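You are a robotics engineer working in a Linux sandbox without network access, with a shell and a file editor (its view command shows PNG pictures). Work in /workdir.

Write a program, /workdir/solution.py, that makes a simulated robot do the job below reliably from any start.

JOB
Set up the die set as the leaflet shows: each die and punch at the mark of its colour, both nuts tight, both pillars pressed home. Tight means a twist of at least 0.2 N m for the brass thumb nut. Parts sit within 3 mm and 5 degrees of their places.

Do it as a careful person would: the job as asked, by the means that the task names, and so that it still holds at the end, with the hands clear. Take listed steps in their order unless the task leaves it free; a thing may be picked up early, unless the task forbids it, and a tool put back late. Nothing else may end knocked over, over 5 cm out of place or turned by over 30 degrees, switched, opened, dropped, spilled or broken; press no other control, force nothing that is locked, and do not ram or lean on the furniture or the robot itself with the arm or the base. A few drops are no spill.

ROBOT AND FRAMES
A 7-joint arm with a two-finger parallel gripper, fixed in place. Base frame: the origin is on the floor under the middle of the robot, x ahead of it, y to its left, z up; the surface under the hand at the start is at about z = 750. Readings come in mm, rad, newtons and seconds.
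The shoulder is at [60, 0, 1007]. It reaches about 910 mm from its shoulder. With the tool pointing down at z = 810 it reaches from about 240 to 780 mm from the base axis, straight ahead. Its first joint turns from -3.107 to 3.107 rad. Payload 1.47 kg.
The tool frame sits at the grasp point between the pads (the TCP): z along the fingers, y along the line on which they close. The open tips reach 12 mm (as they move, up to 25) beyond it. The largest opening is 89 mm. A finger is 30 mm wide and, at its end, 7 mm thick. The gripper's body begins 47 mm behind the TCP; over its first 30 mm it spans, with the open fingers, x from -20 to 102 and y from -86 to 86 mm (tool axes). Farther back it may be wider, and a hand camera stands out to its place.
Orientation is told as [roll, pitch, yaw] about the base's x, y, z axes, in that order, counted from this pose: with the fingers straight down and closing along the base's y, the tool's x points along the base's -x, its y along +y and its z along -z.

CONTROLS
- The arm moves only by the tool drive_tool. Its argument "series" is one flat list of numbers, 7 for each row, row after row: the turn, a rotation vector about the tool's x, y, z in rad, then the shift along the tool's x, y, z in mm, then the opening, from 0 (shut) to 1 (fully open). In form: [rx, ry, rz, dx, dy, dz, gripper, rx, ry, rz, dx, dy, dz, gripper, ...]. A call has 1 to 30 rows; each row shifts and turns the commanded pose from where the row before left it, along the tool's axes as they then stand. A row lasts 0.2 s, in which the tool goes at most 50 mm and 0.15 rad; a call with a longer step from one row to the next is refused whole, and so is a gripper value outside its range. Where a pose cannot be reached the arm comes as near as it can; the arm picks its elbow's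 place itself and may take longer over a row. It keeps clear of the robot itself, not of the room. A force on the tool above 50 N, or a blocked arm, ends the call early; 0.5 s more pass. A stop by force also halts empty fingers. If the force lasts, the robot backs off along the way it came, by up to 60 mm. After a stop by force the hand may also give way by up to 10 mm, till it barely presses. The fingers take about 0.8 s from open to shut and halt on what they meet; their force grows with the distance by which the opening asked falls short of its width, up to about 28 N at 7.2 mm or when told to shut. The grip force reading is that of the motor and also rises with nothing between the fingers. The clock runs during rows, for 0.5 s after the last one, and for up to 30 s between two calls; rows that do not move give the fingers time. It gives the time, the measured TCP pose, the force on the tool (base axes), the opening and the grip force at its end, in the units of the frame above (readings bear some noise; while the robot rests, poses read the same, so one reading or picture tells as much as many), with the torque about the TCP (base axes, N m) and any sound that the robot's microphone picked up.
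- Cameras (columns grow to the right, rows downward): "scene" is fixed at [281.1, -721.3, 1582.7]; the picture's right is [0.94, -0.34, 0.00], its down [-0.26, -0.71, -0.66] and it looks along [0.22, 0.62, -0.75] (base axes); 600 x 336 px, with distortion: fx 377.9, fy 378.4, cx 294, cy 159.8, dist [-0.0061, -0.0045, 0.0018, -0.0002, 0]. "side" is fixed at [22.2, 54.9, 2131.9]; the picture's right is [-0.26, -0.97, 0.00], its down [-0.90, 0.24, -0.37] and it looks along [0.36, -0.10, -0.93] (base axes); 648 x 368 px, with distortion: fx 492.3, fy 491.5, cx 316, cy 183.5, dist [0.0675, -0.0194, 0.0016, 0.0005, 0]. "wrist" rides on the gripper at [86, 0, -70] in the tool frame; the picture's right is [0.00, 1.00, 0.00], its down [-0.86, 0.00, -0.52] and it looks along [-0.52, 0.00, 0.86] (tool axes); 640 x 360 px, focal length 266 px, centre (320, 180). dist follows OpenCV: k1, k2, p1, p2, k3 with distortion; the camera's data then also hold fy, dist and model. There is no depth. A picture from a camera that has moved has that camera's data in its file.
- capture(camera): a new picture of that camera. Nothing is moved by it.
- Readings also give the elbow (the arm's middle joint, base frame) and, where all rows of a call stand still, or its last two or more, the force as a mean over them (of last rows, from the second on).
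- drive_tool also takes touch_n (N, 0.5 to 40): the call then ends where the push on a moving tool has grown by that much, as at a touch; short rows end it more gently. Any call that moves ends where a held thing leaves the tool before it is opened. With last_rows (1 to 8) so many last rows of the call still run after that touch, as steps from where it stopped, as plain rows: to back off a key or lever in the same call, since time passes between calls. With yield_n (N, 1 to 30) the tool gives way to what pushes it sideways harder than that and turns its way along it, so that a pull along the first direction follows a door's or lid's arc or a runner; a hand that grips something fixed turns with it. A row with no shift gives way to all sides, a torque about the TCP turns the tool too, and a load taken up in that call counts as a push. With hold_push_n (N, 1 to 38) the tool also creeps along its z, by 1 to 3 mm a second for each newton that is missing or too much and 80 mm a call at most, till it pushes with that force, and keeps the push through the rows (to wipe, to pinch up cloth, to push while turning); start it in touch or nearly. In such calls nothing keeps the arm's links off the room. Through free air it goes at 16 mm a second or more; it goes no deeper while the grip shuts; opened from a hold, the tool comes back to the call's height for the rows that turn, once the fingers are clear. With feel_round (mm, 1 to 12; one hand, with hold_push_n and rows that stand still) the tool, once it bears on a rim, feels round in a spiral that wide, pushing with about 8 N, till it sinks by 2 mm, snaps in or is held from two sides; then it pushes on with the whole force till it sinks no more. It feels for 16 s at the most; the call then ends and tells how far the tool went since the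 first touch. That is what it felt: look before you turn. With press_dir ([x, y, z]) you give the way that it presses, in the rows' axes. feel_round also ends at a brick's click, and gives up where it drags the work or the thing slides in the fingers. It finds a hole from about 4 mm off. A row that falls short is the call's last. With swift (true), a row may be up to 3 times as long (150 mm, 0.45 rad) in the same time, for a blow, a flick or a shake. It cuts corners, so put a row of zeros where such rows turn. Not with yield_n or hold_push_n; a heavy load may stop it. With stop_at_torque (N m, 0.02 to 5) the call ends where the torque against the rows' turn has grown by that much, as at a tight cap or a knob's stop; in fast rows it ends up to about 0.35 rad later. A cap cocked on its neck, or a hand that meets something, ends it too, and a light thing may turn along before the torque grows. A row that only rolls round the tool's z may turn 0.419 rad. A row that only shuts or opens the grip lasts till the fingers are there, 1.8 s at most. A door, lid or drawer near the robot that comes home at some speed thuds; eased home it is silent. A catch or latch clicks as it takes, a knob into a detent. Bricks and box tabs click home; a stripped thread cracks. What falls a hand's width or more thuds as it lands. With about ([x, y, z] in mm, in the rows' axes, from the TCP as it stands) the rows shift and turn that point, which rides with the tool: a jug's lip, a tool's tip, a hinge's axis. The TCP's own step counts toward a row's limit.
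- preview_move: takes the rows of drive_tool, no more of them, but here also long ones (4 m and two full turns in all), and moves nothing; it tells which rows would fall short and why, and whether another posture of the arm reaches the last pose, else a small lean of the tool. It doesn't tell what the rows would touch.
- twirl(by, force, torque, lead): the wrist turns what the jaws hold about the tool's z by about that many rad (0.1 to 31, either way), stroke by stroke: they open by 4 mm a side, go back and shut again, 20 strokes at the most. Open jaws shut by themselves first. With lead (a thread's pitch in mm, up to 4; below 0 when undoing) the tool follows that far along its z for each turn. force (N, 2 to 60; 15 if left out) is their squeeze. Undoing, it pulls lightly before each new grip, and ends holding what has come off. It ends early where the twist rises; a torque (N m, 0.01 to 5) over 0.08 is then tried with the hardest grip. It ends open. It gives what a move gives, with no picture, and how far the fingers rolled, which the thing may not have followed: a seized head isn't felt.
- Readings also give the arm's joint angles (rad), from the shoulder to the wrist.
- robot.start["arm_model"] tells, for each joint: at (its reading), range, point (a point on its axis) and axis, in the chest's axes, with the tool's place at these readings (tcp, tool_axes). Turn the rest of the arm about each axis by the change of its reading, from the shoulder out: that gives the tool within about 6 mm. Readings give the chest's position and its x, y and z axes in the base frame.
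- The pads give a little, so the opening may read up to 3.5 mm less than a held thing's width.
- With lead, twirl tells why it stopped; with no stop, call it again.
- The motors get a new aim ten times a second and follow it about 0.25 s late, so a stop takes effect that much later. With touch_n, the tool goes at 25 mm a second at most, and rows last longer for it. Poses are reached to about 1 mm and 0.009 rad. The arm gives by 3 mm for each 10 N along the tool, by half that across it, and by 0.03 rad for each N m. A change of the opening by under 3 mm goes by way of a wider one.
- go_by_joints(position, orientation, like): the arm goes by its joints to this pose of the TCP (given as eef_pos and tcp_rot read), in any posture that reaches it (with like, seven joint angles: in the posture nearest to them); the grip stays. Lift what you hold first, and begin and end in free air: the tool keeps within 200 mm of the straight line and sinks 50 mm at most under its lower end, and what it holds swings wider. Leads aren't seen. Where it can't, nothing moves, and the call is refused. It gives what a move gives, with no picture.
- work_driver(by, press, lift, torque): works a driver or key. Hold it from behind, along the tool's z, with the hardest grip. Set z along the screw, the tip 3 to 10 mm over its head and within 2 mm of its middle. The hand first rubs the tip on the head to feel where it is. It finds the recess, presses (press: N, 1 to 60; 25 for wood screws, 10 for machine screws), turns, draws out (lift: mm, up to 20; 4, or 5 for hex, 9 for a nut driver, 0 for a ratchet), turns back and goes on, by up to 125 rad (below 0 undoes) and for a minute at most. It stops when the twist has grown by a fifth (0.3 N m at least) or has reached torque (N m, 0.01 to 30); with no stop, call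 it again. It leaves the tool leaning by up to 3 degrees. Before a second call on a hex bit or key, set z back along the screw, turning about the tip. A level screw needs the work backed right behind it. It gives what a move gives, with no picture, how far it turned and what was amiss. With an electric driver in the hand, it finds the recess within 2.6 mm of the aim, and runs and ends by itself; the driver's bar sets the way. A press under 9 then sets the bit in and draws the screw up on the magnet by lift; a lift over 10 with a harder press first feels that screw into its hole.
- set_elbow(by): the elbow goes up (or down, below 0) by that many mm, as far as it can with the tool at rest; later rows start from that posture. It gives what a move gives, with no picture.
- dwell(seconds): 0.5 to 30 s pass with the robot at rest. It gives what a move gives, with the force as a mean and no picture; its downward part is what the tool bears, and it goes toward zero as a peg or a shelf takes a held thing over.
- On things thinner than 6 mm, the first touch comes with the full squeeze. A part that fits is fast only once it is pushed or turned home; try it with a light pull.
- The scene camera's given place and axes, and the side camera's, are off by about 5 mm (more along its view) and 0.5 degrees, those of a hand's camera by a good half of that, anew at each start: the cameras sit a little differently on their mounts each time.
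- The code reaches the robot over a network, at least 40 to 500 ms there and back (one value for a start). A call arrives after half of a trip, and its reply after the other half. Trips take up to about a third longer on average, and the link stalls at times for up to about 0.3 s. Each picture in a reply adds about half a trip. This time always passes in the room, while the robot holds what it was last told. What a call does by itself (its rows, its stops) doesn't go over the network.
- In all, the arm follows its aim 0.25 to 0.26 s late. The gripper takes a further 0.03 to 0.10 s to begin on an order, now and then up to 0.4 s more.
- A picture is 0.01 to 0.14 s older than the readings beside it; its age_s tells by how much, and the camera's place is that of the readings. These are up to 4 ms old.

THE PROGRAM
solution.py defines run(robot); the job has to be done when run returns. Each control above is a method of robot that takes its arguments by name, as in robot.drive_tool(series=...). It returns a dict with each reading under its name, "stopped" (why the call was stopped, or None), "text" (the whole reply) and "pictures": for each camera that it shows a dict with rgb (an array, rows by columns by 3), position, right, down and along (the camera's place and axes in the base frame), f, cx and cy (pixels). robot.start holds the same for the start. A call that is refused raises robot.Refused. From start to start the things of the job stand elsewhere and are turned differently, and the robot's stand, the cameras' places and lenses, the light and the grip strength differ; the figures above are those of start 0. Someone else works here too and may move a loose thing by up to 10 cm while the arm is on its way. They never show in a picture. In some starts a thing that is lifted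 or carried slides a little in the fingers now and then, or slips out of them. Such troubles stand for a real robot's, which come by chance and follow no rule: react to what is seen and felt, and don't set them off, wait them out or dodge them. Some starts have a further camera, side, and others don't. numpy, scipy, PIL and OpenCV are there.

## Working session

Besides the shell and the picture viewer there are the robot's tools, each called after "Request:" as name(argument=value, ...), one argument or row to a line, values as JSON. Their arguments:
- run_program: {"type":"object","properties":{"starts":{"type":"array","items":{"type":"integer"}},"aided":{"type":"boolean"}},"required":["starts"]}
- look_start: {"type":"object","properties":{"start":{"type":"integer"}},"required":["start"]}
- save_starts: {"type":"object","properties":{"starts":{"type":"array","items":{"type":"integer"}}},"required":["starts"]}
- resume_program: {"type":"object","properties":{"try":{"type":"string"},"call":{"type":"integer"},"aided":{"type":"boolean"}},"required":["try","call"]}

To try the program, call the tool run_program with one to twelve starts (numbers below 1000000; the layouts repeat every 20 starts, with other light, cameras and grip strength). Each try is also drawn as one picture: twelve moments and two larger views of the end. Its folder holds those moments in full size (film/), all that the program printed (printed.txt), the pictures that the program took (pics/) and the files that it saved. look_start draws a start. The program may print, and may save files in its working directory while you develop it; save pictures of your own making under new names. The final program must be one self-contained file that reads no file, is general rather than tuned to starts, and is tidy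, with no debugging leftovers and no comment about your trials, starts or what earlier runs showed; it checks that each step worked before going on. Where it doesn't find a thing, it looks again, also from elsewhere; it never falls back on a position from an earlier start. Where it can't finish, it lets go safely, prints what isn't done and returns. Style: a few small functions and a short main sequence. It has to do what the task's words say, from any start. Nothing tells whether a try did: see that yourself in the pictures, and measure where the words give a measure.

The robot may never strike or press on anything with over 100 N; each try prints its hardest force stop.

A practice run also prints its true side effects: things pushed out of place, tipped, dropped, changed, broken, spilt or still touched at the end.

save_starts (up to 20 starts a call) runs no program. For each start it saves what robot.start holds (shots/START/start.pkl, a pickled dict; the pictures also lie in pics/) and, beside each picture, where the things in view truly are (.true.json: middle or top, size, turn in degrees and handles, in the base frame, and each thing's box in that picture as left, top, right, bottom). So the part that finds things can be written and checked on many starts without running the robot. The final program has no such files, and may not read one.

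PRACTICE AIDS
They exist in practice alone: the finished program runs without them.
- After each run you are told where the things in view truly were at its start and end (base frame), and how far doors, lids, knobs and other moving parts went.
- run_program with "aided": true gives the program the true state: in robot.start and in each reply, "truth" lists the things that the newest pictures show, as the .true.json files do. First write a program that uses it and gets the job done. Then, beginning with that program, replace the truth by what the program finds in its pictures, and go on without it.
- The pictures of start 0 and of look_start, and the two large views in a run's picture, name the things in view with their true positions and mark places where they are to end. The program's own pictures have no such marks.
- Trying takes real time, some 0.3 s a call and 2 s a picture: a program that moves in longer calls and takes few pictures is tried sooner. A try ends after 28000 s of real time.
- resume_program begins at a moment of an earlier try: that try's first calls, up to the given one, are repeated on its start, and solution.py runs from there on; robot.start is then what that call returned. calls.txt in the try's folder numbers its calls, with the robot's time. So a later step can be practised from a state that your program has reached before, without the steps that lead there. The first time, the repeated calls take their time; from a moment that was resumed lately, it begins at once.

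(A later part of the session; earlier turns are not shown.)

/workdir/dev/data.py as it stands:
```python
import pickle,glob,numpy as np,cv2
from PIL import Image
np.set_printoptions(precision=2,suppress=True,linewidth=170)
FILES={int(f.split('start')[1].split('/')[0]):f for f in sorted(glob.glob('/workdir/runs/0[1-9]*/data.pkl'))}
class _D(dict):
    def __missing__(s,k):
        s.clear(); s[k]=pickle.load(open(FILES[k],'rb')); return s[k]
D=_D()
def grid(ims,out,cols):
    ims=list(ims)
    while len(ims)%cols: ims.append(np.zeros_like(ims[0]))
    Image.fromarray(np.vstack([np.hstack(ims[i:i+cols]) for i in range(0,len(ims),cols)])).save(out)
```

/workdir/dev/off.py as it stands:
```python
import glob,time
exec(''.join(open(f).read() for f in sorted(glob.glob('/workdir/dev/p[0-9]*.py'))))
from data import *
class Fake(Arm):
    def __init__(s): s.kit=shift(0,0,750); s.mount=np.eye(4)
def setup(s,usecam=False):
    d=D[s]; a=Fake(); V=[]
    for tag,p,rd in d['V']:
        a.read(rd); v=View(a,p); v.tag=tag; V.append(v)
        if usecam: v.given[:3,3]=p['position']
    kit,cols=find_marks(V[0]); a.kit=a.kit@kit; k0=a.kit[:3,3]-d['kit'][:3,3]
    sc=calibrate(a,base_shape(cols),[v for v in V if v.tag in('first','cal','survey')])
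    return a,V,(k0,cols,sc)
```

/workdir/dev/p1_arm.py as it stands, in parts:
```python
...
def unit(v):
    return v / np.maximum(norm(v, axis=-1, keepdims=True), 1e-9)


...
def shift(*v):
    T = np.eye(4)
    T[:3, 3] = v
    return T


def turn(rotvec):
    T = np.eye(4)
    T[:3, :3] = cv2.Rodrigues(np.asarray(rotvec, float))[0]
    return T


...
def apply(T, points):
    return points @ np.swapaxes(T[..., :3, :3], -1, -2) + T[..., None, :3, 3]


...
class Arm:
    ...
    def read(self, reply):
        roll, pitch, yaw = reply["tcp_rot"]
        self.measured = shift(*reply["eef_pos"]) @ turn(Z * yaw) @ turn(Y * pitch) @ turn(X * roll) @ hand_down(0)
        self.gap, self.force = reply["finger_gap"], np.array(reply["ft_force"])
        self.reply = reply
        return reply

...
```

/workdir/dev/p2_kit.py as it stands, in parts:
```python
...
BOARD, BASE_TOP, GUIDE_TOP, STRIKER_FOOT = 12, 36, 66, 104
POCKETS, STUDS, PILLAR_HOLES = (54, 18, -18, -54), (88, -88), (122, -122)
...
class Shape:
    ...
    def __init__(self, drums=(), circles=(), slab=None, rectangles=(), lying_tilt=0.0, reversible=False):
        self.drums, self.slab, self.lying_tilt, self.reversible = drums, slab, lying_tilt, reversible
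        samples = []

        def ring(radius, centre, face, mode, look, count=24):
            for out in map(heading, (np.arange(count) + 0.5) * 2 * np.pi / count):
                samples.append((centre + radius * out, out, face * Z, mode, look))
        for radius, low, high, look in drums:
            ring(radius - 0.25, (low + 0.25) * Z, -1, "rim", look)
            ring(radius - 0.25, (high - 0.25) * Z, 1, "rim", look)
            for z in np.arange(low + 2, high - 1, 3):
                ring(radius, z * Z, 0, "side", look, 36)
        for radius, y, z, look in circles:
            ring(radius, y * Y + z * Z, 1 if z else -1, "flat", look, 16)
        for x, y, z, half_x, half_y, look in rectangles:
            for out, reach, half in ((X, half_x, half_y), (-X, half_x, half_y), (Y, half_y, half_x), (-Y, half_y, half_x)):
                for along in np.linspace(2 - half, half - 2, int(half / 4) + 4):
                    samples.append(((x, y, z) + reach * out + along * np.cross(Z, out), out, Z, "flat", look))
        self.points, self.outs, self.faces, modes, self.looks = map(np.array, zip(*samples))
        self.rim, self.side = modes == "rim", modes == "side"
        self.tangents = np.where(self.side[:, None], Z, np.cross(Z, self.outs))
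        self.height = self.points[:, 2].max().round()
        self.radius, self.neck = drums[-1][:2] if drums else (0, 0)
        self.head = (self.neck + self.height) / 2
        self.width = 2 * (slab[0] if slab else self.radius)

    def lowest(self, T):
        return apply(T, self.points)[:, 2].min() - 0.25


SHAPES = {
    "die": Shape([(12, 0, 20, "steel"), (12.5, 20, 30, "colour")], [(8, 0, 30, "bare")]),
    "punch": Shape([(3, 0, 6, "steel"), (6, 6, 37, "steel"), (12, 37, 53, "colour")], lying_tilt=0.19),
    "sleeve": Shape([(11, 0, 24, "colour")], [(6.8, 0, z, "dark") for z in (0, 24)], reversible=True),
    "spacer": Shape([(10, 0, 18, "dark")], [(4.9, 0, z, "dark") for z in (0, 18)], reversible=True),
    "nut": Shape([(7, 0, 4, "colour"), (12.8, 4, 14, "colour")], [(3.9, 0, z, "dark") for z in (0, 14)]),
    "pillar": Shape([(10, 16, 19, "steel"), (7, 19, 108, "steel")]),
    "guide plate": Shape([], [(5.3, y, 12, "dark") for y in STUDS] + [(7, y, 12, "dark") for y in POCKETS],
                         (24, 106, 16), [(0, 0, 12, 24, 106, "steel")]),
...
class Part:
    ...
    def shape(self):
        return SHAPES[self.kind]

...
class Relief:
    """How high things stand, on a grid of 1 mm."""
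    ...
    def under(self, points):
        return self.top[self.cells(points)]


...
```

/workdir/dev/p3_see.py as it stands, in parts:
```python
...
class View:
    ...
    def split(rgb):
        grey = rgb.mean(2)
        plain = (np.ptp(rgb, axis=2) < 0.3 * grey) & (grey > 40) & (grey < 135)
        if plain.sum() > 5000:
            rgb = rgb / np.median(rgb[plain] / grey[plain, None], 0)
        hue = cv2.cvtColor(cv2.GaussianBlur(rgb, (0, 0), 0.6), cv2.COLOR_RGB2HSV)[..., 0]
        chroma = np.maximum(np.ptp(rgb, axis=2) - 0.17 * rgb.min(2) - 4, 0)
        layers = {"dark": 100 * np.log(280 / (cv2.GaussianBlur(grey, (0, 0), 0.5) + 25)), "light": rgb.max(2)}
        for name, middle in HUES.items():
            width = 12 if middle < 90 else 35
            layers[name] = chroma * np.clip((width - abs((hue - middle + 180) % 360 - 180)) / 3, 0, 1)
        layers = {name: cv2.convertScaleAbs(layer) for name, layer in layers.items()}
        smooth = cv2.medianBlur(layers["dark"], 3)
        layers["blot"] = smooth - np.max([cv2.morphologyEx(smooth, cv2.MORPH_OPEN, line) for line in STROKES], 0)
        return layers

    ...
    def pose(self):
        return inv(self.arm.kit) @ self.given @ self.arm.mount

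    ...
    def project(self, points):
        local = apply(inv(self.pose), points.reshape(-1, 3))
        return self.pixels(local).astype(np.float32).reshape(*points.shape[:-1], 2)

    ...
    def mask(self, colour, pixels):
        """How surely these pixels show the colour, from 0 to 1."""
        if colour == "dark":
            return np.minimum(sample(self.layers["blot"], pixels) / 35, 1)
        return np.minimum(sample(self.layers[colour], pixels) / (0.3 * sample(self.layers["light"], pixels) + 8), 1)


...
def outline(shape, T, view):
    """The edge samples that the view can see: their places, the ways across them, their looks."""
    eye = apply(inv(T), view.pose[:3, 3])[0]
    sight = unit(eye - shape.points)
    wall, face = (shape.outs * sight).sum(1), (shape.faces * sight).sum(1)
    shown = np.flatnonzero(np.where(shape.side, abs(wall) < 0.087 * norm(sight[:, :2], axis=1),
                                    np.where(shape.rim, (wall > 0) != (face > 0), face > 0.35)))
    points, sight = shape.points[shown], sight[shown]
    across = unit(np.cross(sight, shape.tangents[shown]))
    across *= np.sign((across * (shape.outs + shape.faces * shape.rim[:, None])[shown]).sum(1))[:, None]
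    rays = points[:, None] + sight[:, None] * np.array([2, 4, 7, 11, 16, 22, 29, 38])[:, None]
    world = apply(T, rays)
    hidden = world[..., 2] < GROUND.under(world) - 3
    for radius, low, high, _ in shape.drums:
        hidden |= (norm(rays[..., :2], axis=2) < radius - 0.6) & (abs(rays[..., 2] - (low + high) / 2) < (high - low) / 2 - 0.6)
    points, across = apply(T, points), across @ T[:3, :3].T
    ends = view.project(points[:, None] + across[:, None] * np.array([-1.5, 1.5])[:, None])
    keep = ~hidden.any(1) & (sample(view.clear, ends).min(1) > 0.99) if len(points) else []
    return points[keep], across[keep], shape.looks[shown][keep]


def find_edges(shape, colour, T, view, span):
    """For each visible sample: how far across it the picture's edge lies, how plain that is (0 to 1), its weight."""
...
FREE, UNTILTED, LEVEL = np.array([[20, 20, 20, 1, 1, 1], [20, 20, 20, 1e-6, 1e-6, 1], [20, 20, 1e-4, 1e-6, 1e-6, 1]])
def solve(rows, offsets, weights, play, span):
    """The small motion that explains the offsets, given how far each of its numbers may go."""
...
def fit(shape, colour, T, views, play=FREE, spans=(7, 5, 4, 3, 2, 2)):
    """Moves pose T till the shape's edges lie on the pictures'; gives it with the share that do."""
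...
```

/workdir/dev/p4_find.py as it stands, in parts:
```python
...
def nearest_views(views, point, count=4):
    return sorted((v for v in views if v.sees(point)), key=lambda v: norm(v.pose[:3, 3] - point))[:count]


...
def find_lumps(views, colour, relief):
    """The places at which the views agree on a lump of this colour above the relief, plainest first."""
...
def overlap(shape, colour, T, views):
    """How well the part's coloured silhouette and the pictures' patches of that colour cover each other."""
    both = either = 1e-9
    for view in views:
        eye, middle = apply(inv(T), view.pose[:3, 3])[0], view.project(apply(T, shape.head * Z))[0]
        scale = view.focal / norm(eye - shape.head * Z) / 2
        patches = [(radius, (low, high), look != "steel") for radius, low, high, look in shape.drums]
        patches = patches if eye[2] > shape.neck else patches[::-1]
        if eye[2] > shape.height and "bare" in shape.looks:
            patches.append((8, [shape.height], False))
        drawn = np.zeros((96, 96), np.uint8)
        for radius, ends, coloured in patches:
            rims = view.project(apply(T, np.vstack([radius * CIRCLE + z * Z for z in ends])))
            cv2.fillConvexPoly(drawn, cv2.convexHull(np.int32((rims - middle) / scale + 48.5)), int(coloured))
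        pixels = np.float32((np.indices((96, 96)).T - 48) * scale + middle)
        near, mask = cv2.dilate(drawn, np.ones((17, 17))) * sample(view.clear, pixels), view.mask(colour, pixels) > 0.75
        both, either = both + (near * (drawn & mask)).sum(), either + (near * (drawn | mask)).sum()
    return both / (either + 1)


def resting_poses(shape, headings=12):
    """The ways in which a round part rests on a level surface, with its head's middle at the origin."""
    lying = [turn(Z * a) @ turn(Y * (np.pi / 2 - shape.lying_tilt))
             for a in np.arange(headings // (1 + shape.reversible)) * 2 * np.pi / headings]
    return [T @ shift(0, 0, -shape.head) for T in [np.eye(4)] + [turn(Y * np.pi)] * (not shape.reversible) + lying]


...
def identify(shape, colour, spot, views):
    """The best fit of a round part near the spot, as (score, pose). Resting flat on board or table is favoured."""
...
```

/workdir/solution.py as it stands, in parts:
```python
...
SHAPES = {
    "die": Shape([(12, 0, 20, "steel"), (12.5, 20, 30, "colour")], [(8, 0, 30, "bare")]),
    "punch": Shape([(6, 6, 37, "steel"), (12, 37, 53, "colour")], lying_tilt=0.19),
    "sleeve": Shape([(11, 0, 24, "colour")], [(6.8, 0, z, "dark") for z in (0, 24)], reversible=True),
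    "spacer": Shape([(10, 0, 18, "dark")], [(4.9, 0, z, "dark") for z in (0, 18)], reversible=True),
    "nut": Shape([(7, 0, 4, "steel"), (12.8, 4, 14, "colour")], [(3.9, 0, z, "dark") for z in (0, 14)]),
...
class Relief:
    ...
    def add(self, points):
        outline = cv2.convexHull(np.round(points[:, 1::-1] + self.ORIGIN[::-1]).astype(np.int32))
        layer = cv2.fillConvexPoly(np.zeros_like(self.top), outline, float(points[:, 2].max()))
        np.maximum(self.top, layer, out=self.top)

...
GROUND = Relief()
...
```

```bash
cd /workdir && cat > tmp/t7.py <<'E'
import sys; sys.path.insert(0,'dev')
from off import *
KINDS={'red':['die','punch'],'green':['die','punch'],'blue':['die','punch'],'yellow':['die','punch','nut'],'orange':['sleeve'],'dark':['spacer']}
for s in map(int,sys.argv[1:]):
    a,V,_=setup(s); V=[v for v in V if v.tag[0]!='close']; print('start',s)
    tr=[dict(t,c=apply(inv(a.kit),np.array(t['centre']))[0]) for t in D[s]['truth']]; hit=set()
    P=[Part(t['name'],'dark',shift(*t['c'])@turn(Z*np.radians(t['yaw']+90))@shift(0,0,-8 if 'guide' in t['name'] else -15)) for t in tr if 'plate' in t['name']]
    t0=time.time(); lo=[]
    for col,kinds in KINDS.items():
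        for sp in find_lumps(V,col,Relief(P))[:{'yellow':7,'orange':6,'dark':14}.get(col,4)]:
            R=sorted([(*identify(SHAPES[k],col,sp,V),k) for k in kinds],key=lambda r:-r[0]); sc,T,k=R[0]
            c=T[:3,3]+T[:3,2]*SHAPES[k].height/2; i=np.argmin([norm(t['c']-c) for t in tr]); t=tr[i]; ok=norm(t['c']-c)<15
            if ok and i in hit: continue
            if ok: hit.add(i)
            if sc>.7: P.append(Part(k,col,T))
            tilt=np.degrees(np.arccos(T[2,2].clip(-1,1)))
            good=ok and k in t['name'] and norm(t['c']-c)<2 and abs(tilt-t['tilt'])<5 and sc>.75 and (len(R)<2 or R[1][0]<sc-.08)
            if good: lo.append(sc)
            if not good and (ok or sc>.55): print('  ',col,sp,' '.join(f'{r[2]} {r[0]:.2f}' for r in R),'tilt',round(tilt),'|',(t['name'],(c-t['c']).round(1).tolist(),t['tilt']) if ok else '-')
    print('  missed',[(t['name'],t['c'].round()) for i,t in enumerate(tr) if i not in hit and 'plate' not in t['name']],round(time.time()-t0),np.sort(lo))
E
export OMP_NUM_THREADS=1; (python3 tmp/t7.py 27 37 22 > tmp/o1.txt 2>&1 &  python3 tmp/t7.py 26 23 36 >tmp/o2.txt 2>&1; wait); cat tmp/o1.txt tmp/o2.txt
```

```text
start 27
   red [-38  52  42] die 0.63 punch 0.57 tilt 90 | -
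   green [ 30 176  58] punch 0.71 die 0.51 tilt 0 | ('green punch', [-0.1, 0.4, 0.3], 0)
   green [-118  436   22] die 0.68 punch 0.36 tilt 90 | ('green die', [-0.3, -0.4, -0.4], 90)
   green [-38 -16  42] die 0.56 punch 0.41 tilt 90 | -
   blue [ 90 320  58] punch 0.74 die 0.46 tilt 0 | ('blue punch', [0.0, 0.3, 0.3], 0)
   blue [-38 -52  42] die 0.64 punch 0.53 tilt 90 | -
   yellow [ -66 -416   14] nut 0.82 die 0.76 punch 0.70 tilt 90 | -
   yellow [130 400  14] punch 0.73 nut 0.66 die 0.66 tilt 85 | ('yellow punch', [0.7, 0.1, 1.1], 79)
   yellow [   6 -356   26] nut 0.63 die 0.54 punch 0.54 tilt 0 | -
   yellow [-38  16  42] die 0.63 nut 0.61 punch 0.51 tilt 90 | -
   dark [  74 -240   22] spacer 0.72 tilt 0 | ('spacer ring', [-0.3, 0.2, 0.1], 0)
   dark [ -86 -280   18] spacer 0.69 tilt 0 | ('spacer ring', [-0.2, 0.1, 0.1], 0)
  missed [] 24 [0.8  0.81 0.86 0.91 0.91 0.92 0.93 0.93]
start 37
   red [ 78 248  26] punch 0.71 die 0.59 tilt 79 | ('red punch', [0.1, -1.2, 0.7], 79)
   red [-38  52  42] die 0.68 punch 0.56 tilt 90 | -
   green [ 62 180  58] punch 0.69 die 0.53 tilt 0 | ('green punch', [-0.2, 0.4, 0.6], 0)
   green [-38 -20  42] die 0.68 punch 0.55 tilt 90 | -
   green [-158  392   38] die 0.62 punch 0.38 tilt 0 | ('green die', [-0.2, -0.0, 0.1], 0)
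   blue [106 332  46] punch 0.66 die 0.45 tilt 0 | ('blue punch', [0.1, 0.2, -1.2], 0)
   blue [-38 -52  42] die 0.69 punch 0.56 tilt 90 | -
   yellow [ -54 -312   22] nut 0.89 punch 0.70 die 0.62 tilt 0 | -
   yellow [   6 -412   10] nut 0.76 die 0.61 punch 0.51 tilt 50 | -
   yellow [-38  16  42] die 0.67 nut 0.62 punch 0.57 tilt 90 | -
   yellow [ 70 452  22] punch 0.61 nut 0.60 die 0.38 tilt 73 | -
   dark [ 106 -216   10] spacer 0.71 tilt 90 | ('spacer ring', [-0.6, 0.2, 1.3], 90)
  missed [] 25 [0.83 0.87 0.87 0.88 0.9  0.9  0.93 0.93 0.93]
start 22
   red [ 34 256  58] punch 0.75 die 0.54 tilt 6 | ('red punch', [-1.5, -1.8, -0.8], 0)
   red [-38  52  42] die 0.61 punch 0.46 tilt 90 | -
   green [ 34 200  58] punch 0.62 die 0.42 tilt 16 | ('green punch', [-2.0, -5.2, 2.4], 0)
   green [-38 -16  42] die 0.59 punch 0.49 tilt 90 | -
   green [-170  372   38] die 0.59 punch 0.34 tilt 0 | ('green die', [0.2, -0.1, -0.6], 0)
   blue [ 34 308  58] punch 0.62 die 0.48 tilt 8 | ('blue punch', [-2.8, 1.2, -0.8], 0)
   blue [-38 -52  42] die 0.64 punch 0.53 tilt 90 | -
   yellow [ -42 -432   10] punch 0.79 nut 0.76 die 0.56 tilt 0 | -
   yellow [ -30 -312   22] nut 0.76 punch 0.58 die 0.53 tilt 0 | -
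   yellow [-38  16  42] die 0.63 nut 0.59 punch 0.50 tilt 90 | -
   dark [ 102 -232   10] spacer 0.73 tilt 0 | ('spacer ring', [-0.8, 0.0, -0.4], 0)
   dark [-38  52  42] spacer 0.56 tilt 90 | -
  missed [] 29 [0.79 0.83 0.83 0.83 0.84 0.87 0.87 0.88 0.93]
start 26
   red [-38  52  42] punch 0.72 die 0.68 tilt 89 | -
   green [ 62 192  58] punch 0.68 die 0.52 tilt 0 | ('green punch', [-0.1, -0.2, -0.3], 0)
   green [-38 -16  42] die 0.67 punch 0.52 tilt 90 | -
   green [-54 344  38] die 0.72 punch 0.45 tilt 0 | ('green die', [-0.0, -0.7, 0.0], 0)
   blue [ -6 292  58] punch 0.74 die 0.45 tilt 0 | ('blue punch', [0.0, -0.3, 0.5], 0)
   blue [-38 -52  42] die 0.68 punch 0.55 tilt 90 | -
   blue [-234  228   18] die 0.73 punch 0.42 tilt 90 | ('blue die', [0.2, 0.2, -0.3], 90)
   yellow [ -54 -312   22] nut 0.89 punch 0.69 die 0.64 tilt 0 | -
   yellow [-38 444  22] punch 0.70 nut 0.64 die 0.62 tilt 73 | ('yellow punch', [1.1, -0.1, 2.0], 64)
   yellow [-38  16  42] die 0.65 nut 0.63 punch 0.57 tilt 82 | -
   yellow [ -74 -356   22] nut 0.81 punch 0.60 die 0.55 tilt 0 | -
   yellow [ -70 -296   26] nut 0.63 punch 0.57 die 0.52 tilt 90 | -
   dark [-182  -88   18] spacer 0.71 tilt 0 | ('spacer ring', [0.1, 0.1, 0.3], 0)
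  missed [] 24 [0.77 0.79 0.81 0.85 0.89 0.9  0.91 0.93]
start 23
   red [-38  52  42] die 0.61 punch 0.53 tilt 90 | -
   green [ 62 208  58] punch 0.63 die 0.44 tilt 0 | ('green punch', [-0.4, 0.2, -0.5], 0)
   green [-38 -16  42] die 0.59 punch 0.47 tilt 90 | -
   green [-98 416  26] die 0.68 punch 0.40 tilt 0 | ('green die', [-0.3, 0.1, 0.1], 0)
   blue [-10 284  58] punch 0.74 die 0.46 tilt 0 | ('blue punch', [-0.0, 0.2, 0.6], 0)
   blue [-38 -52  42] die 0.64 punch 0.51 tilt 90 | -
   yellow [ -54 -368   22] nut 0.82 punch 0.68 die 0.58 tilt 0 | -
   yellow [-26 444  26] punch 0.70 nut 0.60 die 0.54 tilt 71 | ('yellow punch', [-0.8, 0.5, 2.1], 64)
   yellow [-38  16  42] nut 0.61 die 0.60 punch 0.52 tilt 90 | -
   yellow [ -38 -316   22] nut 0.76 punch 0.61 die 0.55 tilt 0 | -
   dark [-186   52   26] spacer 0.56 tilt 0 | ('spacer ring', [-0.2, 0.1, 0.4], 0)
  missed [] 26 [0.76 0.76 0.82 0.87 0.87 0.88 0.89 0.92 0.92]
start 36
   red [ 34 256  58] punch 0.76 die 0.55 tilt 6 | ('red punch', [-1.8, -2.0, -0.6], 0)
   red [-38  52  42] die 0.67 punch 0.53 tilt 90 | -
   green [ 14 176  58] punch 0.71 die 0.52 tilt 0 | ('green punch', [0.3, -0.2, 0.4], 0)
   green [-38 -16  42] die 0.65 punch 0.52 tilt 90 | -
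   green [-206  324   26] die 0.65 punch 0.40 tilt 0 | ('green die', [0.0, -0.3, -0.1], 0)
   blue [ 34 312  58] punch 0.66 die 0.52 tilt 0 | ('blue punch', [-0.9, 0.7, 0.4], 0)
   blue [-38 -52  42] die 0.65 punch 0.56 tilt 90 | -
   yellow [ -18 -376   22] nut 0.86 punch 0.70 die 0.62 tilt 0 | -
   yellow [ -58 -344   26] nut 0.88 punch 0.70 die 0.62 tilt 0 | -
   yellow [-38  16  42] die 0.64 nut 0.62 punch 0.58 tilt 83 | -
   yellow [  -2 -360   30] nut 0.66 die 0.55 punch 0.46 tilt 90 | -
   dark [ 106 -264   10] spacer 0.70 tilt 90 | ('spacer ring', [0.1, 0.4, -0.5], 90)
   dark [  -2 -232   22] spacer 0.72 tilt 0 | ('spacer ring', [-0.4, 0.1, 0.1], 0)
  missed [] 29 [0.81 0.85 0.86 0.86 0.87 0.87 0.92 0.93]
```

```bash
cd /workdir && cat > tmp/t3.py <<'E'
import sys; sys.path.insert(0,'dev')
from off import *
def crop(v,p,shape=None,T=None,r=30,size=240,colour=None):
    p=np.array(p,float); c=v.project(p); k=size/(2*r*v.focal/norm(v.pose[:3,3]-p))
    M=np.array([[k,0,size/2-c[0]*k],[0,k,size/2-c[1]*k]],float)
    src=np.asarray(v.rgb,np.uint8)
    if colour:
        m=v.mask(colour,np.float32(np.indices((640,360)).T)); src=np.uint8(np.dstack([m*255]*3))
    im=cv2.warpAffine(src,M,(size,size),flags=cv2.INTER_CUBIC).copy()
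    if shape is not None:
        pts=outline(shape,T,v)[0]
        for q in v.project(pts): cv2.circle(im,tuple(int(x) for x in M@np.r_[q,1]),1,(255,0,255),-1)
    return im
if __name__=='__main__':
  ims=[]
  a,V,_=setup(22); W=[v for v in V if v.tag[0]!='close']
  for k,c,T in (('punch','green',shift(35,200,12)),('die','green',shift(-181,373,12)),('nut','yellow',shift(-43,-431,14)@turn(X*np.pi)),('spacer','dark',shift(105,-230,0))):
    p=apply(T,Z*SHAPES[k].head)[0]
    for v in nearest_views(W,p): ims+=[crop(v,p,SHAPES[k],T),crop(v,p,SHAPES[k],T,colour=c)]
  for v in [v for v in V if v.tag[0]=='close' and abs(v.tag[1]+138)<3 and v.tag[2]<-200][:3]+V[:1]:
    ims+=[crop(v,(-138,-300,32),r=35),crop(v,(-138,-300,32),SHAPES['guide plate'],shift(-138,-282,20),r=35)]
  grid(ims,'tmp/a.png',8)
E
python3 tmp/t3.py
```

```text
(no output)
```

View /workdir/tmp/a.png

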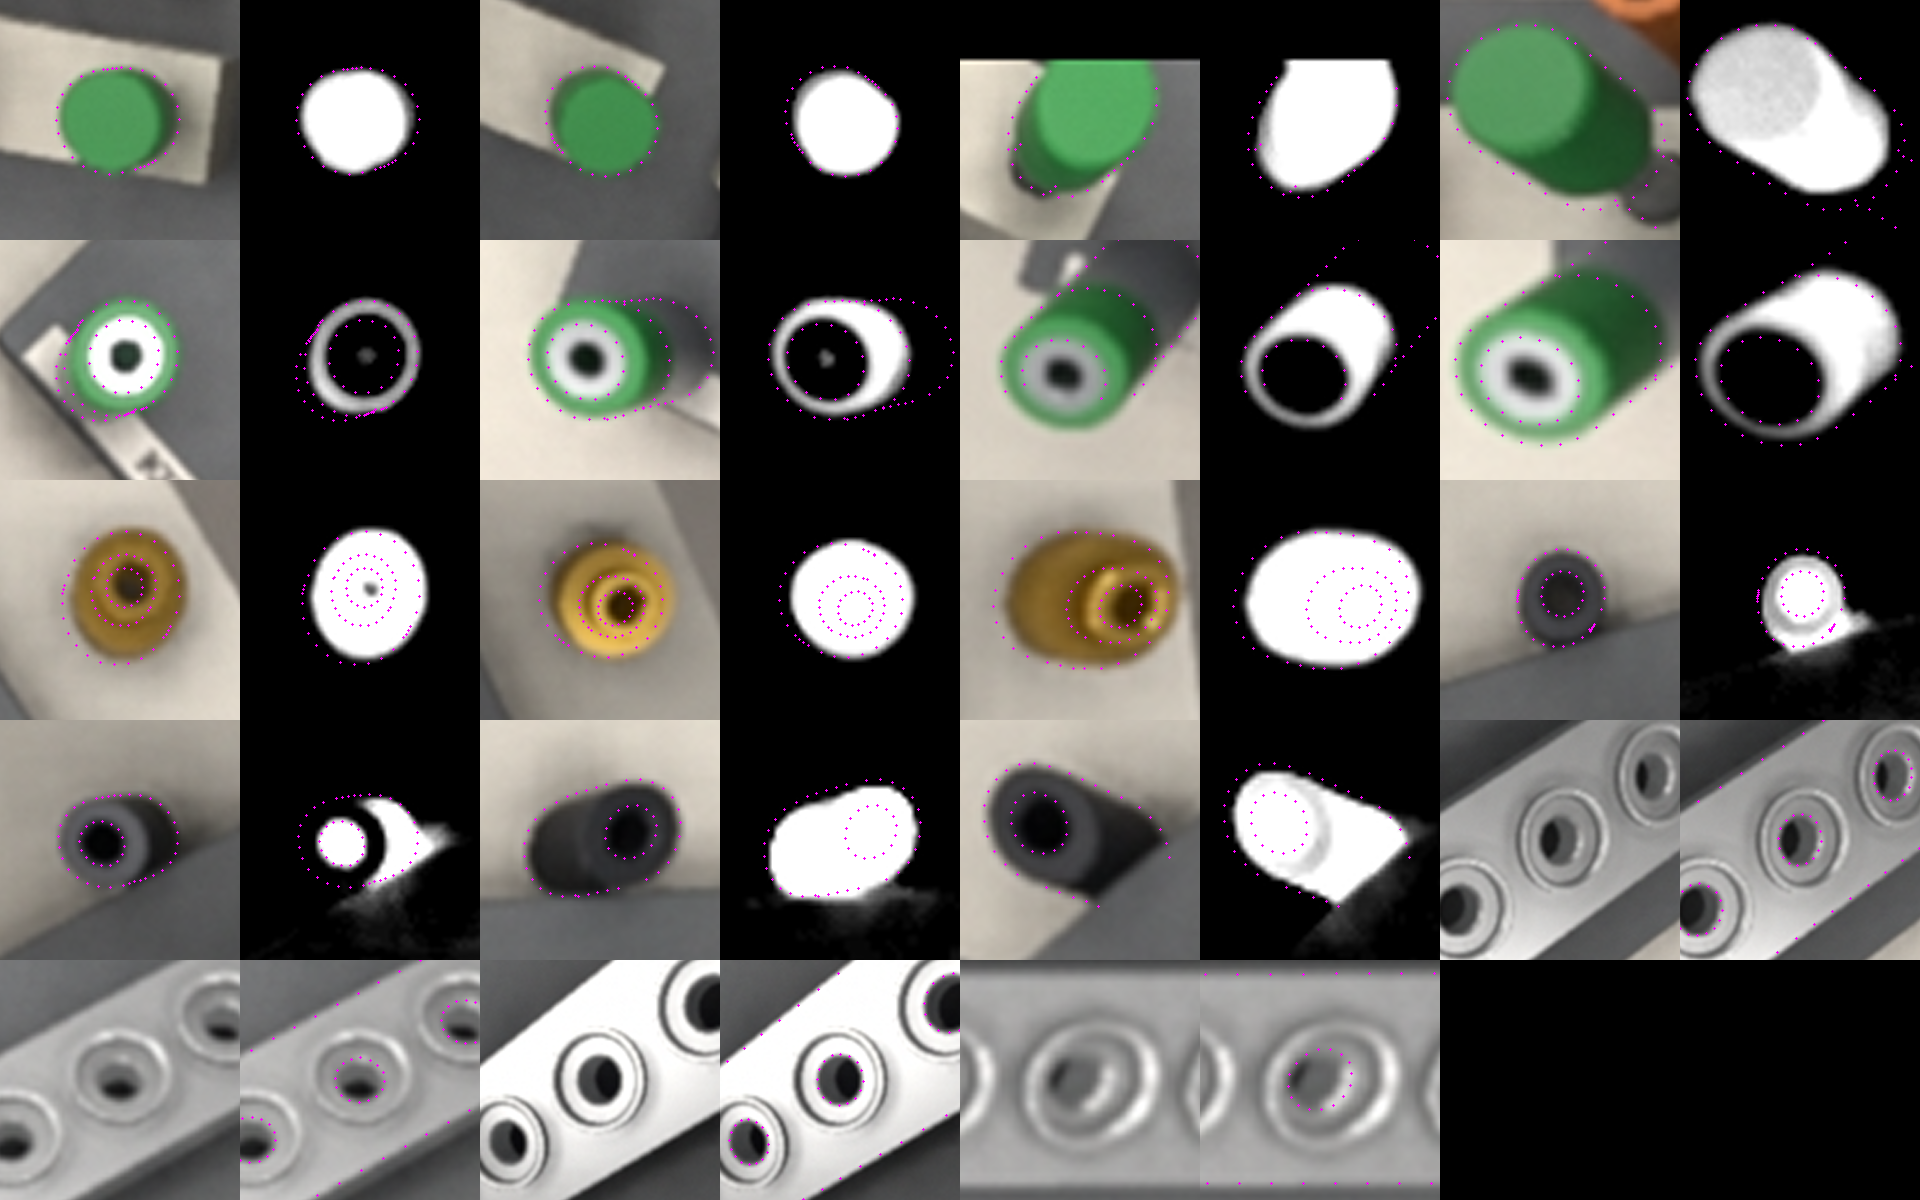

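```bash
cd /workdir && python3 - <<'E'
s=open('dev/p3_see.py').read()
s=s.replace('''            width = 12 if middle < 90 else 35
            layers[name] = chroma * np.clip((width''','''            width, gain = (12, 1) if middle < 90 else (35, 1.6)
            layers[name] = gain * chroma * np.clip((width''')
open('dev/p3_see.py','w').write(s)
E
cat > tmp/t9.py <<'E'
import sys; sys.path.insert(0,'dev')
from off import *
# mean signed edge offsets per ring, after a fit
import collections
S=collections.defaultdict(list)
for s in map(int,sys.argv[1:]):
    a,V,_=setup(s)
    for t in D[s]['truth']:
        k=[k for k in ('die','punch','sleeve','spacer') if k in t['name']]
        if not k or t['tilt']: continue
        k=k[0]; sh=SHAPES[k]; col={'sleeve':'orange','spacer':'dark'}.get(k,t['name'].split()[0])
        c=apply(inv(a.kit),np.array(t['centre']))[0]; T=shift(c[0],c[1],t['foot_top_z'][0]-750); W=nearest_views(V,c,7)
        T,_=fit(sh,col,T,W[:3],LEVEL,(2,2))
        for v in W:
            p,ac,o,pl,w=find_edges(sh,col,T,v,3); q=apply(inv(T),p)
            for qq,aa,oo,pp in zip(q,ac,o,pl):
                if pp>.8: S[k,round(float(norm(qq[:2])),1),round(float(qq[2]),1)].append((aa[:2]@unit(qq[:2]),aa[2],oo))
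    for sp in find_lumps(V[:21],'yellow',GROUND)[:4]:
        if sp[1]>-200 or sp[2]<18: continue
        sh=SHAPES['nut']; W=nearest_views(V,sp,7); T,sc=fit(sh,'yellow',shift(sp[0],sp[1],12),W,LEVEL)
        for v in W:
            p,ac,o,pl,w=find_edges(sh,'yellow',T,v,3); q=apply(inv(T),p)
            for qq,aa,oo,pp in zip(q,ac,o,pl):
                if pp>.8: S['nut',round(float(norm(qq[:2])),1),round(float(qq[2]),1)].append((aa[:2]@unit(qq[:2]),aa[2],oo))
for k in sorted(S):
    A=np.array(S[k])
    if len(A)>150: print(k,len(A),solve(A[:,:2],A[:,2],np.ones(len(A)),np.array([9.,9]),2))
E
python3 tmp/t9.py 27 22 36 25 31
```

```text
('die', 8.0, 30.0) 1704 [ 0.22 -0.06]
('die', 11.7, 0.2) 518 [0.46 0.26]
('die', 11.8, 0.2) 504 [0.57 0.49]
('die', 12.0, 2.0) 171 [ 0.3 -0. ]
('die', 12.0, 5.0) 181 [0.17 0.  ]
('die', 12.0, 8.0) 191 [-0.1  0. ]
('die', 12.0, 11.0) 199 [-0.39 -0.  ]
('die', 12.0, 14.0) 206 [-0.5  0. ]
('die', 12.0, 17.0) 205 [-0.34  0.  ]
('die', 12.2, 20.2) 538 [-0.7  -1.07]
('die', 12.2, 29.8) 507 [-0.15  0.36]
('die', 12.3, 20.2) 566 [-0.53 -0.83]
('die', 12.3, 29.8) 614 [-0.15  0.37]
('die', 12.5, 22.0) 218 [-0.64  0.  ]
('die', 12.5, 25.0) 217 [-0.43 -0.  ]
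('die', 12.5, 28.0) 216 [-0.27 -0.  ]
('nut', 3.9, 14.0) 704 [-0.06  0.77]
('nut', 12.5, 4.2) 153 [-0.65  1.11]
('nut', 12.5, 13.8) 284 [0.1  0.43]
('nut', 12.6, 4.2) 172 [-0.74  1.09]
('nut', 12.6, 13.8) 191 [0.15 1.08]
('punch', 2.7, 0.2) 181 [ 0.91 -0.06]
('punch', 2.8, 0.2) 158 [ 0.58 -1.04]
('punch', 5.7, 6.2) 198 [-0.36 -0.49]
('punch', 5.8, 6.2) 238 [0.03 0.87]
('punch', 11.7, 37.2) 598 [-0.54  2.38]
('punch', 11.7, 52.7) 181 [-0.12 -0.84]
('punch', 11.7, 52.8) 572 [-0.18 -0.87]
('punch', 11.8, 37.2) 543 [-0.56  2.25]
('punch', 11.8, 52.7) 172 [-0.04 -0.55]
('punch', 11.8, 52.8) 481 [-0.04 -0.75]
('punch', 12.0, 39.0) 230 [-0.85 -0.  ]
('punch', 12.0, 42.0) 230 [-0.7 -0. ]
('punch', 12.0, 45.0) 229 [-0.58 -0.  ]
('punch', 12.0, 48.0) 225 [-0.45 -0.  ]
('punch', 12.0, 51.0) 224 [-0.36 -0.  ]
('sleeve', 6.8, 24.0) 1864 [-0.43 -0.47]
('sleeve', 10.7, 0.2) 540 [-0.35  1.07]
('sleeve', 10.7, 23.8) 657 [ 0.06 -0.02]
('sleeve', 10.8, 0.2) 627 [-0.39  0.82]
('sleeve', 10.8, 23.8) 621 [ 0.1  -0.09]
('sleeve', 11.0, 2.0) 241 [-0.68 -0.  ]
('sleeve', 11.0, 5.0) 244 [-0.67 -0.  ]
('sleeve', 11.0, 8.0) 243 [-0.69 -0.  ]
('sleeve', 11.0, 11.0) 243 [-0.66 -0.  ]
('sleeve', 11.0, 14.0) 242 [-0.67 -0.  ]
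('sleeve', 11.0, 17.0) 242 [-0.58 -0.  ]
('sleeve', 11.0, 20.0) 241 [-0.34 -0.  ]
('spacer', 4.9, 18.0) 894 [-0.14 -0.34]
('spacer', 9.7, 0.2) 218 [0.03 0.68]
('spacer', 9.7, 17.8) 273 [ 0.56 -1.02]
('spacer', 9.8, 0.2) 285 [0.09 0.66]
('spacer', 9.8, 17.8) 360 [ 0.64 -1.01]
```

```bash
cd /workdir && python3 - <<'E'
s=open('dev/p2_kit.py').read()
old=s[s.index('        for x, y, z, half_x, half_y, look in rectangles'):s.index('        self.points, self.outs')]
new='''        for x, y, z, half_x, half_y, look in rectangles:
            frame(half_x, half_y, (x, y, z), 1, "flat", look)
        for z, face in ((0, -1), (12, 1)) if slab else ():
            frame(*slab[:2], z * Z, face, "rim", "steel")
'''
s=s.replace(old,new)
s=s.replace('''face * Z, mode, look))
        for radius, low''','''face * Z, mode, look))

        def frame(half_x, half_y, centre, face, mode, look):
            for side, (out, reach, half) in product((1, -1), ((X, half_x, half_y), (Y, half_y, half_x))):
                for along in np.linspace(2 - half, half - 2, int(half / 4) + 4):
                    samples.append((centre + side * reach * out + along * np.cross(Z, out), side * out, face * Z, mode, look))
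        for radius, low''')
s=s.replace('''        self.height = self.points[:, 2].max().round()
        self.radius, self.neck = drums[-1][:2] if drums else (0, 0)
''','''        self.radius, self.neck, self.height = drums[-1][:3] if drums else (0, 0, 12)
''')
s=s.replace('(12, 0, 20, "steel"), (12.5, 20, 30, "colour")','(12, 0, 18.5, "steel"), (12.3, 18.5, 30, "colour")')
s=s.replace('(3, 0, 6, "steel"), (6, 6, 37, "steel"), (12, 37, 53, "colour")','(3.3, 0, 6.5, "steel"), (6, 6.5, 39, "steel"), (11.7, 39, 52.4, "colour")')
s=s.replace('(11, 0, 24, "colour")], [(6.8','(10.8, 0, 24, "colour")], [(6.5')
s=s.replace('(7, 0, 4, "colour"), (12.8, 4, 14, "colour")','(7, 0, 4.7, "colour"), (12.7, 4.7, 14, "colour")')
s=s.replace('[(5.3, y, 12, "dark") for y in STUDS] + [(7, y, 12, "dark") for y in POCKETS]','[(5.3, y, 12, "dark") for y in STUDS] + [(7, y, 12, "steel") for y in POCKETS]')
open('dev/p2_kit.py','w').write(s)
s=open('dev/p4_find.py').read()
s=s[:s.index('def resting_poses')]+'''def resting_poses(shape, spot):
    """The ways in which a round part rests on a level surface, with its head's middle at the spot."""
    lying = [turn(Z * a) @ turn(Y * (np.pi / 2 - shape.lying_tilt)) for a in np.arange(12 // (1 + shape.reversible)) * np.pi / 6]
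    standing = [np.eye(4)] + [turn(Y * np.pi)] * (not shape.reversible)
    return [shift(*spot) @ T @ shift(0, 0, -shape.head) for T in standing + lying]


def unlikely(shape, T):
    """A penalty for a pose that floats in the air or is sunk into the kit."""
    points = apply(T, shape.points)
    above = points[:, 2] - GROUND.under(points)
    return 0.1 * (above.min() > 5) + 0.1 * (points[:, 2].min() < -4) + 0.5 * np.mean(above[shape.points[:, 2] > shape.neck] < -3)


def best_fit(shape, colour, guesses, views):
    """The best fit from these level poses, as (score, pose). Resting flat on board or table is favoured."""
    def rated(bonus, T, score):
        if shape.height < 60 and not shape.slab:
            score += (0.25 if colour == "dark" else 0.5) * (overlap(shape, colour, T, views) ** 2 - score)
        return score + bonus - unlikely(shape, T), T
    views, found = nearest_views(views, apply(guesses[0], shape.head * Z)[0]), []
    rough = [rated(0, *fit(shape, colour, T, views, UNTILTED, (7, 5, 3))) for T in guesses]
    for _, T in sorted(rough, key=lambda f: -f[0])[:3]:
        found.append(rated(0, *fit(shape, colour, T, views, FREE, (12, 9) * bool(shape.slab) + (7, 5, 4, 3, 2, 2))))
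        found.append(rated(0.02, *fit(shape, colour, T, views, UNTILTED, (3, 2, 2))))
        T = found[-1][1]
        for rise in (-shape.lowest(T), BOARD - shape.lowest(T)):
            if abs(rise) < 4:
                found.append(rated(0.05, *fit(shape, colour, shift(0, 0, rise) @ T, views, LEVEL, (3, 2, 2))))
    return max(found, key=lambda f: f[0])
'''
s=s.replace('view.mask(colour, pixels) > 0.75','view.mask(colour, pixels) > 0.6')
open('dev/p4_find.py','w').write(s)
s=open('dev/p3_see.py').read()
s=s.replace('''    hidden = world[..., 2] < GROUND.under(world) - 3
''','''    hidden = (world[..., 2] < GROUND.under(world) - 3) & (shape.slab is None)
''') if False else s
open('dev/p3_see.py','w').write(s)
E
sed -i 's/identify(SHAPES\[k\],col,sp,V)/best_fit(SHAPES[k],col,resting_poses(SHAPES[k],sp),V)/; s/(ok or sc>.55)/(ok or sc>.5)/; s/sc>.75/sc>.7/; s/if sc>.7: P/if sc>.6: P/' tmp/t7.py
export OMP_NUM_THREADS=1; (python3 tmp/t7.py 27 37 22 > tmp/o1.txt 2>&1 &  python3 tmp/t7.py 26 23 36 >tmp/o2.txt 2>&1; wait); cat tmp/o1.txt tmp/o2.txt
```

```text
start 27
   green [-118  436   22] die 0.63 punch 0.34 tilt 90 | ('green die', [-0.5, -0.1, -0.6], 90)
   blue [106 304  54] punch 0.56 die 0.35 tilt 66 | -
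   yellow [ -66 -416   14] nut 0.84 die 0.65 punch 0.64 tilt 90 | -
   yellow [   6 -356   26] nut 0.52 die 0.45 punch 0.43 tilt 0 | -
   dark [ -86 -280   18] spacer 0.70 tilt 0 | ('spacer ring', [-0.3, 0.1, 0.1], 0)
  missed [] 26 [0.71 0.72 0.85 0.86 0.86 0.86 0.88 0.88 0.92 0.94 0.95 0.97]
start 37
   green [-158  392   38] die 0.67 punch 0.45 tilt 0 | ('green die', [-0.2, -0.1, 0.0], 0)
   yellow [ -54 -312   22] nut 0.87 punch 0.67 die 0.51 tilt 0 | -
   yellow [   6 -412   10] nut 0.71 punch 0.47 die 0.40 tilt 46 | -
   yellow [ 70 452  22] punch 0.65 nut 0.57 die 0.27 tilt 61 | -
   dark [ 106 -216   10] spacer 0.67 tilt 90 | ('spacer ring', [-0.6, 0.3, 1.3], 90)
  missed [] 25 [0.8  0.82 0.83 0.85 0.85 0.85 0.87 0.91 0.91 0.92 0.92 0.94]
start 22
   green [-174  372   38] die 0.62 punch 0.40 tilt 0 | ('green die', [0.3, -0.1, -0.6], 0)
   yellow [ -42 -432   10] nut 0.74 punch 0.72 die 0.50 tilt 180 | -
   yellow [ -30 -312   22] nut 0.71 punch 0.57 die 0.42 tilt 0 | -
   yellow [-70 396  62] punch 0.58 nut 0.47 die 0.38 tilt 67 | -
  missed [] 25 [0.71 0.74 0.76 0.76 0.82 0.82 0.82 0.84 0.85 0.87 0.89 0.89 0.92]
start 26
   blue [-230  228   18] die 0.68 punch 0.45 tilt 90 | ('blue die', [0.2, 0.0, -0.5], 90)
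   yellow [ -54 -312   22] nut 0.88 punch 0.68 die 0.52 tilt 0 | -
   yellow [ -74 -356   22] nut 0.75 punch 0.53 die 0.43 tilt 0 | -
   yellow [ -70 -296   26] nut 0.58 punch 0.43 die 0.43 tilt 90 | -
  missed [] 26 [0.76 0.77 0.79 0.8  0.8  0.82 0.83 0.84 0.87 0.87 0.88 0.89 0.9 ]
start 23
   green [ 46 192  62] punch 0.52 die 0.08 tilt 79 | -
   yellow [ -54 -368   22] nut 0.80 punch 0.61 die 0.47 tilt 0 | -
   yellow [-26 444  26] punch 0.67 die 0.52 nut 0.51 tilt 71 | ('yellow punch', [1.2, -2.1, 3.7], 64)
   yellow [ -38 -316   22] nut 0.70 punch 0.52 die 0.45 tilt 0 | -
   dark [-186   52   26] spacer 0.57 tilt 0 | ('spacer ring', [-0.2, 0.1, 0.4], 0)
  missed [] 25 [0.71 0.76 0.78 0.8  0.8  0.84 0.85 0.85 0.85 0.88 0.88 0.92]
start 36
   green [-206  324   26] die 0.68 punch 0.44 tilt 0 | ('green die', [-0.0, -0.2, -0.1], 0)
   green [ -2 192  58] punch 0.60 die 0.27 tilt 63 | -
   yellow [ -18 -376   22] nut 0.86 punch 0.66 die 0.50 tilt 0 | -
   yellow [ -58 -344   26] nut 0.88 punch 0.68 die 0.51 tilt 0 | -
   yellow [  -2 -360   30] nut 0.59 die 0.43 punch 0.34 tilt 90 | -
   dark [ 106 -264   10] spacer 0.68 tilt 90 | ('spacer ring', [0.1, 0.4, -0.5], 90)
  missed [] 25 [0.73 0.82 0.82 0.82 0.84 0.86 0.86 0.86 0.88 0.9  0.9  0.93]
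```

```bash
cd /workdir && cat > tmp/t10.py <<'E'
import sys; sys.path.insert(0,'dev'); sys.path.insert(0,'tmp')
from t3 import *
KINDS={'red':['die','punch'],'green':['die','punch'],'blue':['die','punch'],'yellow':['die','punch','nut'],'orange':['sleeve'],'dark':['spacer']}
ims=[]
for s in map(int,sys.argv[2:]):
    a,V,_=setup(s); lo=[]
    tr=[dict(t,c=apply(inv(a.kit),np.array(t['centre']))[0]) for t in D[s]['truth']]
    for tag in dict.fromkeys(v.tag for v in V if v.tag[0]=='close'):
        W=[v for v in V if v.tag==tag]; p=np.array(tag[1:],float); t=min(tr,key=lambda t:norm(t['c']-p))
        if len(W)<3 or p[2]==70: continue
        if norm(t['c']-p)>5: t=dict(name='yellow nut',c=p,tilt=0)
        if 'plate' in t['name']:
            k=t['name']; R=[(*best_fit(SHAPES[k],'dark',[shift(*p+(3,-3,-10))@turn(Z*np.radians(t['yaw']+91))],W),k)]
        else:
            col={'stripper':'orange','spacer':'dark'}.get(t['name'].split()[0],t['name'].split()[0])
            L=[q for q in find_lumps(W,col,GROUND) if norm(q-p)<35]
            if not L: print(s,'no lump',t['name']); continue
            R=sorted([(*best_fit(SHAPES[k],col,resting_poses(SHAPES[k],L[0]),W),k) for k in KINDS[col]],key=lambda r:-r[0])
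        sc,T,k=R[0]; c=T[:3,3]+T[:3,2]*(8 if 'guide' in k else SHAPES[k].height/2); tilt=np.degrees(np.arccos(T[2,2].clip(-1,1)))
        good=k in t['name'] and norm(t['c']-c)<1.3 and abs(tilt-t['tilt'])<3 and sc>.65 and (len(R)<2 or R[1][0]<sc-.1)
        if k=='nut' and tilt==0 and sc>.7: good=True
        if good: lo.append(sc)
        else:
            print(s,' '.join(f'{r[2]} {r[0]:.2f}' for r in R),'tilt',round(tilt),'|',t['name'],(c-t['c']).round(1).tolist(),t['tilt'])
            ims+=[crop(v,c,SHAPES[k],T,r=70 if 'plate' in k else 26,size=200) for v in W]
    print('  ',s,np.sort(lo))
grid(ims,sys.argv[1],9)
E
export OMP_NUM_THREADS=1; (python3 tmp/t10.py tmp/a.png 20 21 22 23 24 25 26 27 28 > tmp/o1.txt 2>&1 &  python3 tmp/t10.py tmp/b.png 29 31 32 34 35 36 37 38 39 >tmp/o2.txt 2>&1; wait); cat tmp/o1.txt tmp/o2.txt
```

```text
20 die 0.69 punch 0.43 tilt 93 | green die [0.2, -0.0, -0.1] 90
   20 [0.67 0.79 0.85 0.86 0.93 0.93 0.94]
21 guide plate 0.61 tilt 0 | guide plate [0.0, 0.2, 0.2] 0
21 nut 0.61 punch 0.47 die 0.39 tilt 0 | yellow nut [-2.7, 0.9, 0.3] 0
   21 [0.72 0.73 0.8 ]
22 guide plate 0.62 tilt 0 | guide plate [-0.0, 0.2, 0.3] 0
22 nut 0.51 punch 0.47 die 0.35 tilt 0 | yellow nut [-0.8, -0.9, -3.7] 0
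   22 [0.66 0.71 0.87]
23 sleeve 0.86 tilt 90 | stripper sleeve [-0.1, 0.7, 1.1] 90
23 guide plate 0.65 tilt 0 | guide plate [-0.1, 0.6, 0.4] 0
   23 [0.68 0.82]
   24 [0.7  0.75 0.83 0.94]
   25 [0.71 0.76 0.81 0.81 0.83 0.89]
26 no lump spacer ring
26 striker plate 0.64 tilt 0 | striker plate [-0.3, -0.2, -0.2] 0
   26 [0.74 0.76 0.8  0.85 0.86 0.88]
27 die 0.70 punch 0.46 tilt 95 | blue die [-0.1, 0.4, 0.1] 90
27 nut 0.82 punch 0.59 die 0.59 tilt 90 | yellow nut [1.6, 1.0, 1.9] 0
   27 [0.67 0.73 0.78 0.84 0.84 0.9 ]
28 guide plate 0.62 tilt 0 | guide plate [-0.1, 0.7, 0.2] 0
28 spacer 0.61 tilt 0 | spacer ring [-0.5, 0.4, 0.3] 0
   28 [0.75 0.81 0.84 0.87 0.9 ]
   29 [0.68 0.85 0.88 0.92]
31 no lump spacer ring
31 no lump spacer ring
31 striker plate 0.63 tilt 0 | striker plate [-0.2, -0.3, -0.4] 0
31 nut 0.62 die 0.40 punch 0.33 tilt 0 | yellow nut [-2.1, 5.3, 4.3] 0
   31 [0.78 0.84 0.89 0.91]
32 punch 0.79 die 0.50 tilt 79 | red punch [-1.4, 0.6, 1.0] 79
32 die 0.61 punch 0.38 tilt 97 | green die [-0.0, 0.0, -0.2] 90
32 sleeve 0.83 tilt 90 | stripper sleeve [-0.3, 0.0, 1.5] 90
32 guide plate 0.60 tilt 0 | guide plate [-0.5, 0.5, 0.9] 0
32 no lump spacer ring
32 striker plate 0.63 tilt 0 | striker plate [-0.6, 0.3, -0.1] 0
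   32 [0.85 0.86 0.86 0.91]
34 sleeve 0.81 tilt 90 | stripper sleeve [-0.2, 0.4, 1.6] 90
34 no lump spacer ring
   34 [0.69 0.83 0.84 0.85 0.89 0.95]
35 die 0.68 punch 0.40 tilt 95 | green die [0.2, 0.3, -0.2] 90
35 nut 0.67 punch 0.38 die 0.38 tilt 0 | yellow nut [2.0, 2.8, 4.3] 0
   35 [0.66 0.72 0.74 0.78 0.83 0.89 0.94]
36 no lump spacer ring
36 striker plate 0.64 tilt 0 | striker plate [-0.3, -0.2, -0.5] 0
   36 [0.69 0.74 0.81 0.85 0.9  0.91]
37 nut 0.84 punch 0.66 die 0.49 tilt 48 | yellow nut [-0.4, 1.7, -0.6] 0
   37 [0.69 0.69 0.81 0.83 0.89 0.89 0.94]
38 die 0.62 punch 0.39 tilt 95 | green die [0.7, -0.1, -1.4] 90
38 guide plate 0.63 tilt 0 | guide plate [-0.3, -0.1, 0.9] 0
   38 [0.73 0.79 0.82 0.84 0.88 0.92]
   39 [0.7  0.74 0.76 0.83 0.85 0.85 0.91]
```

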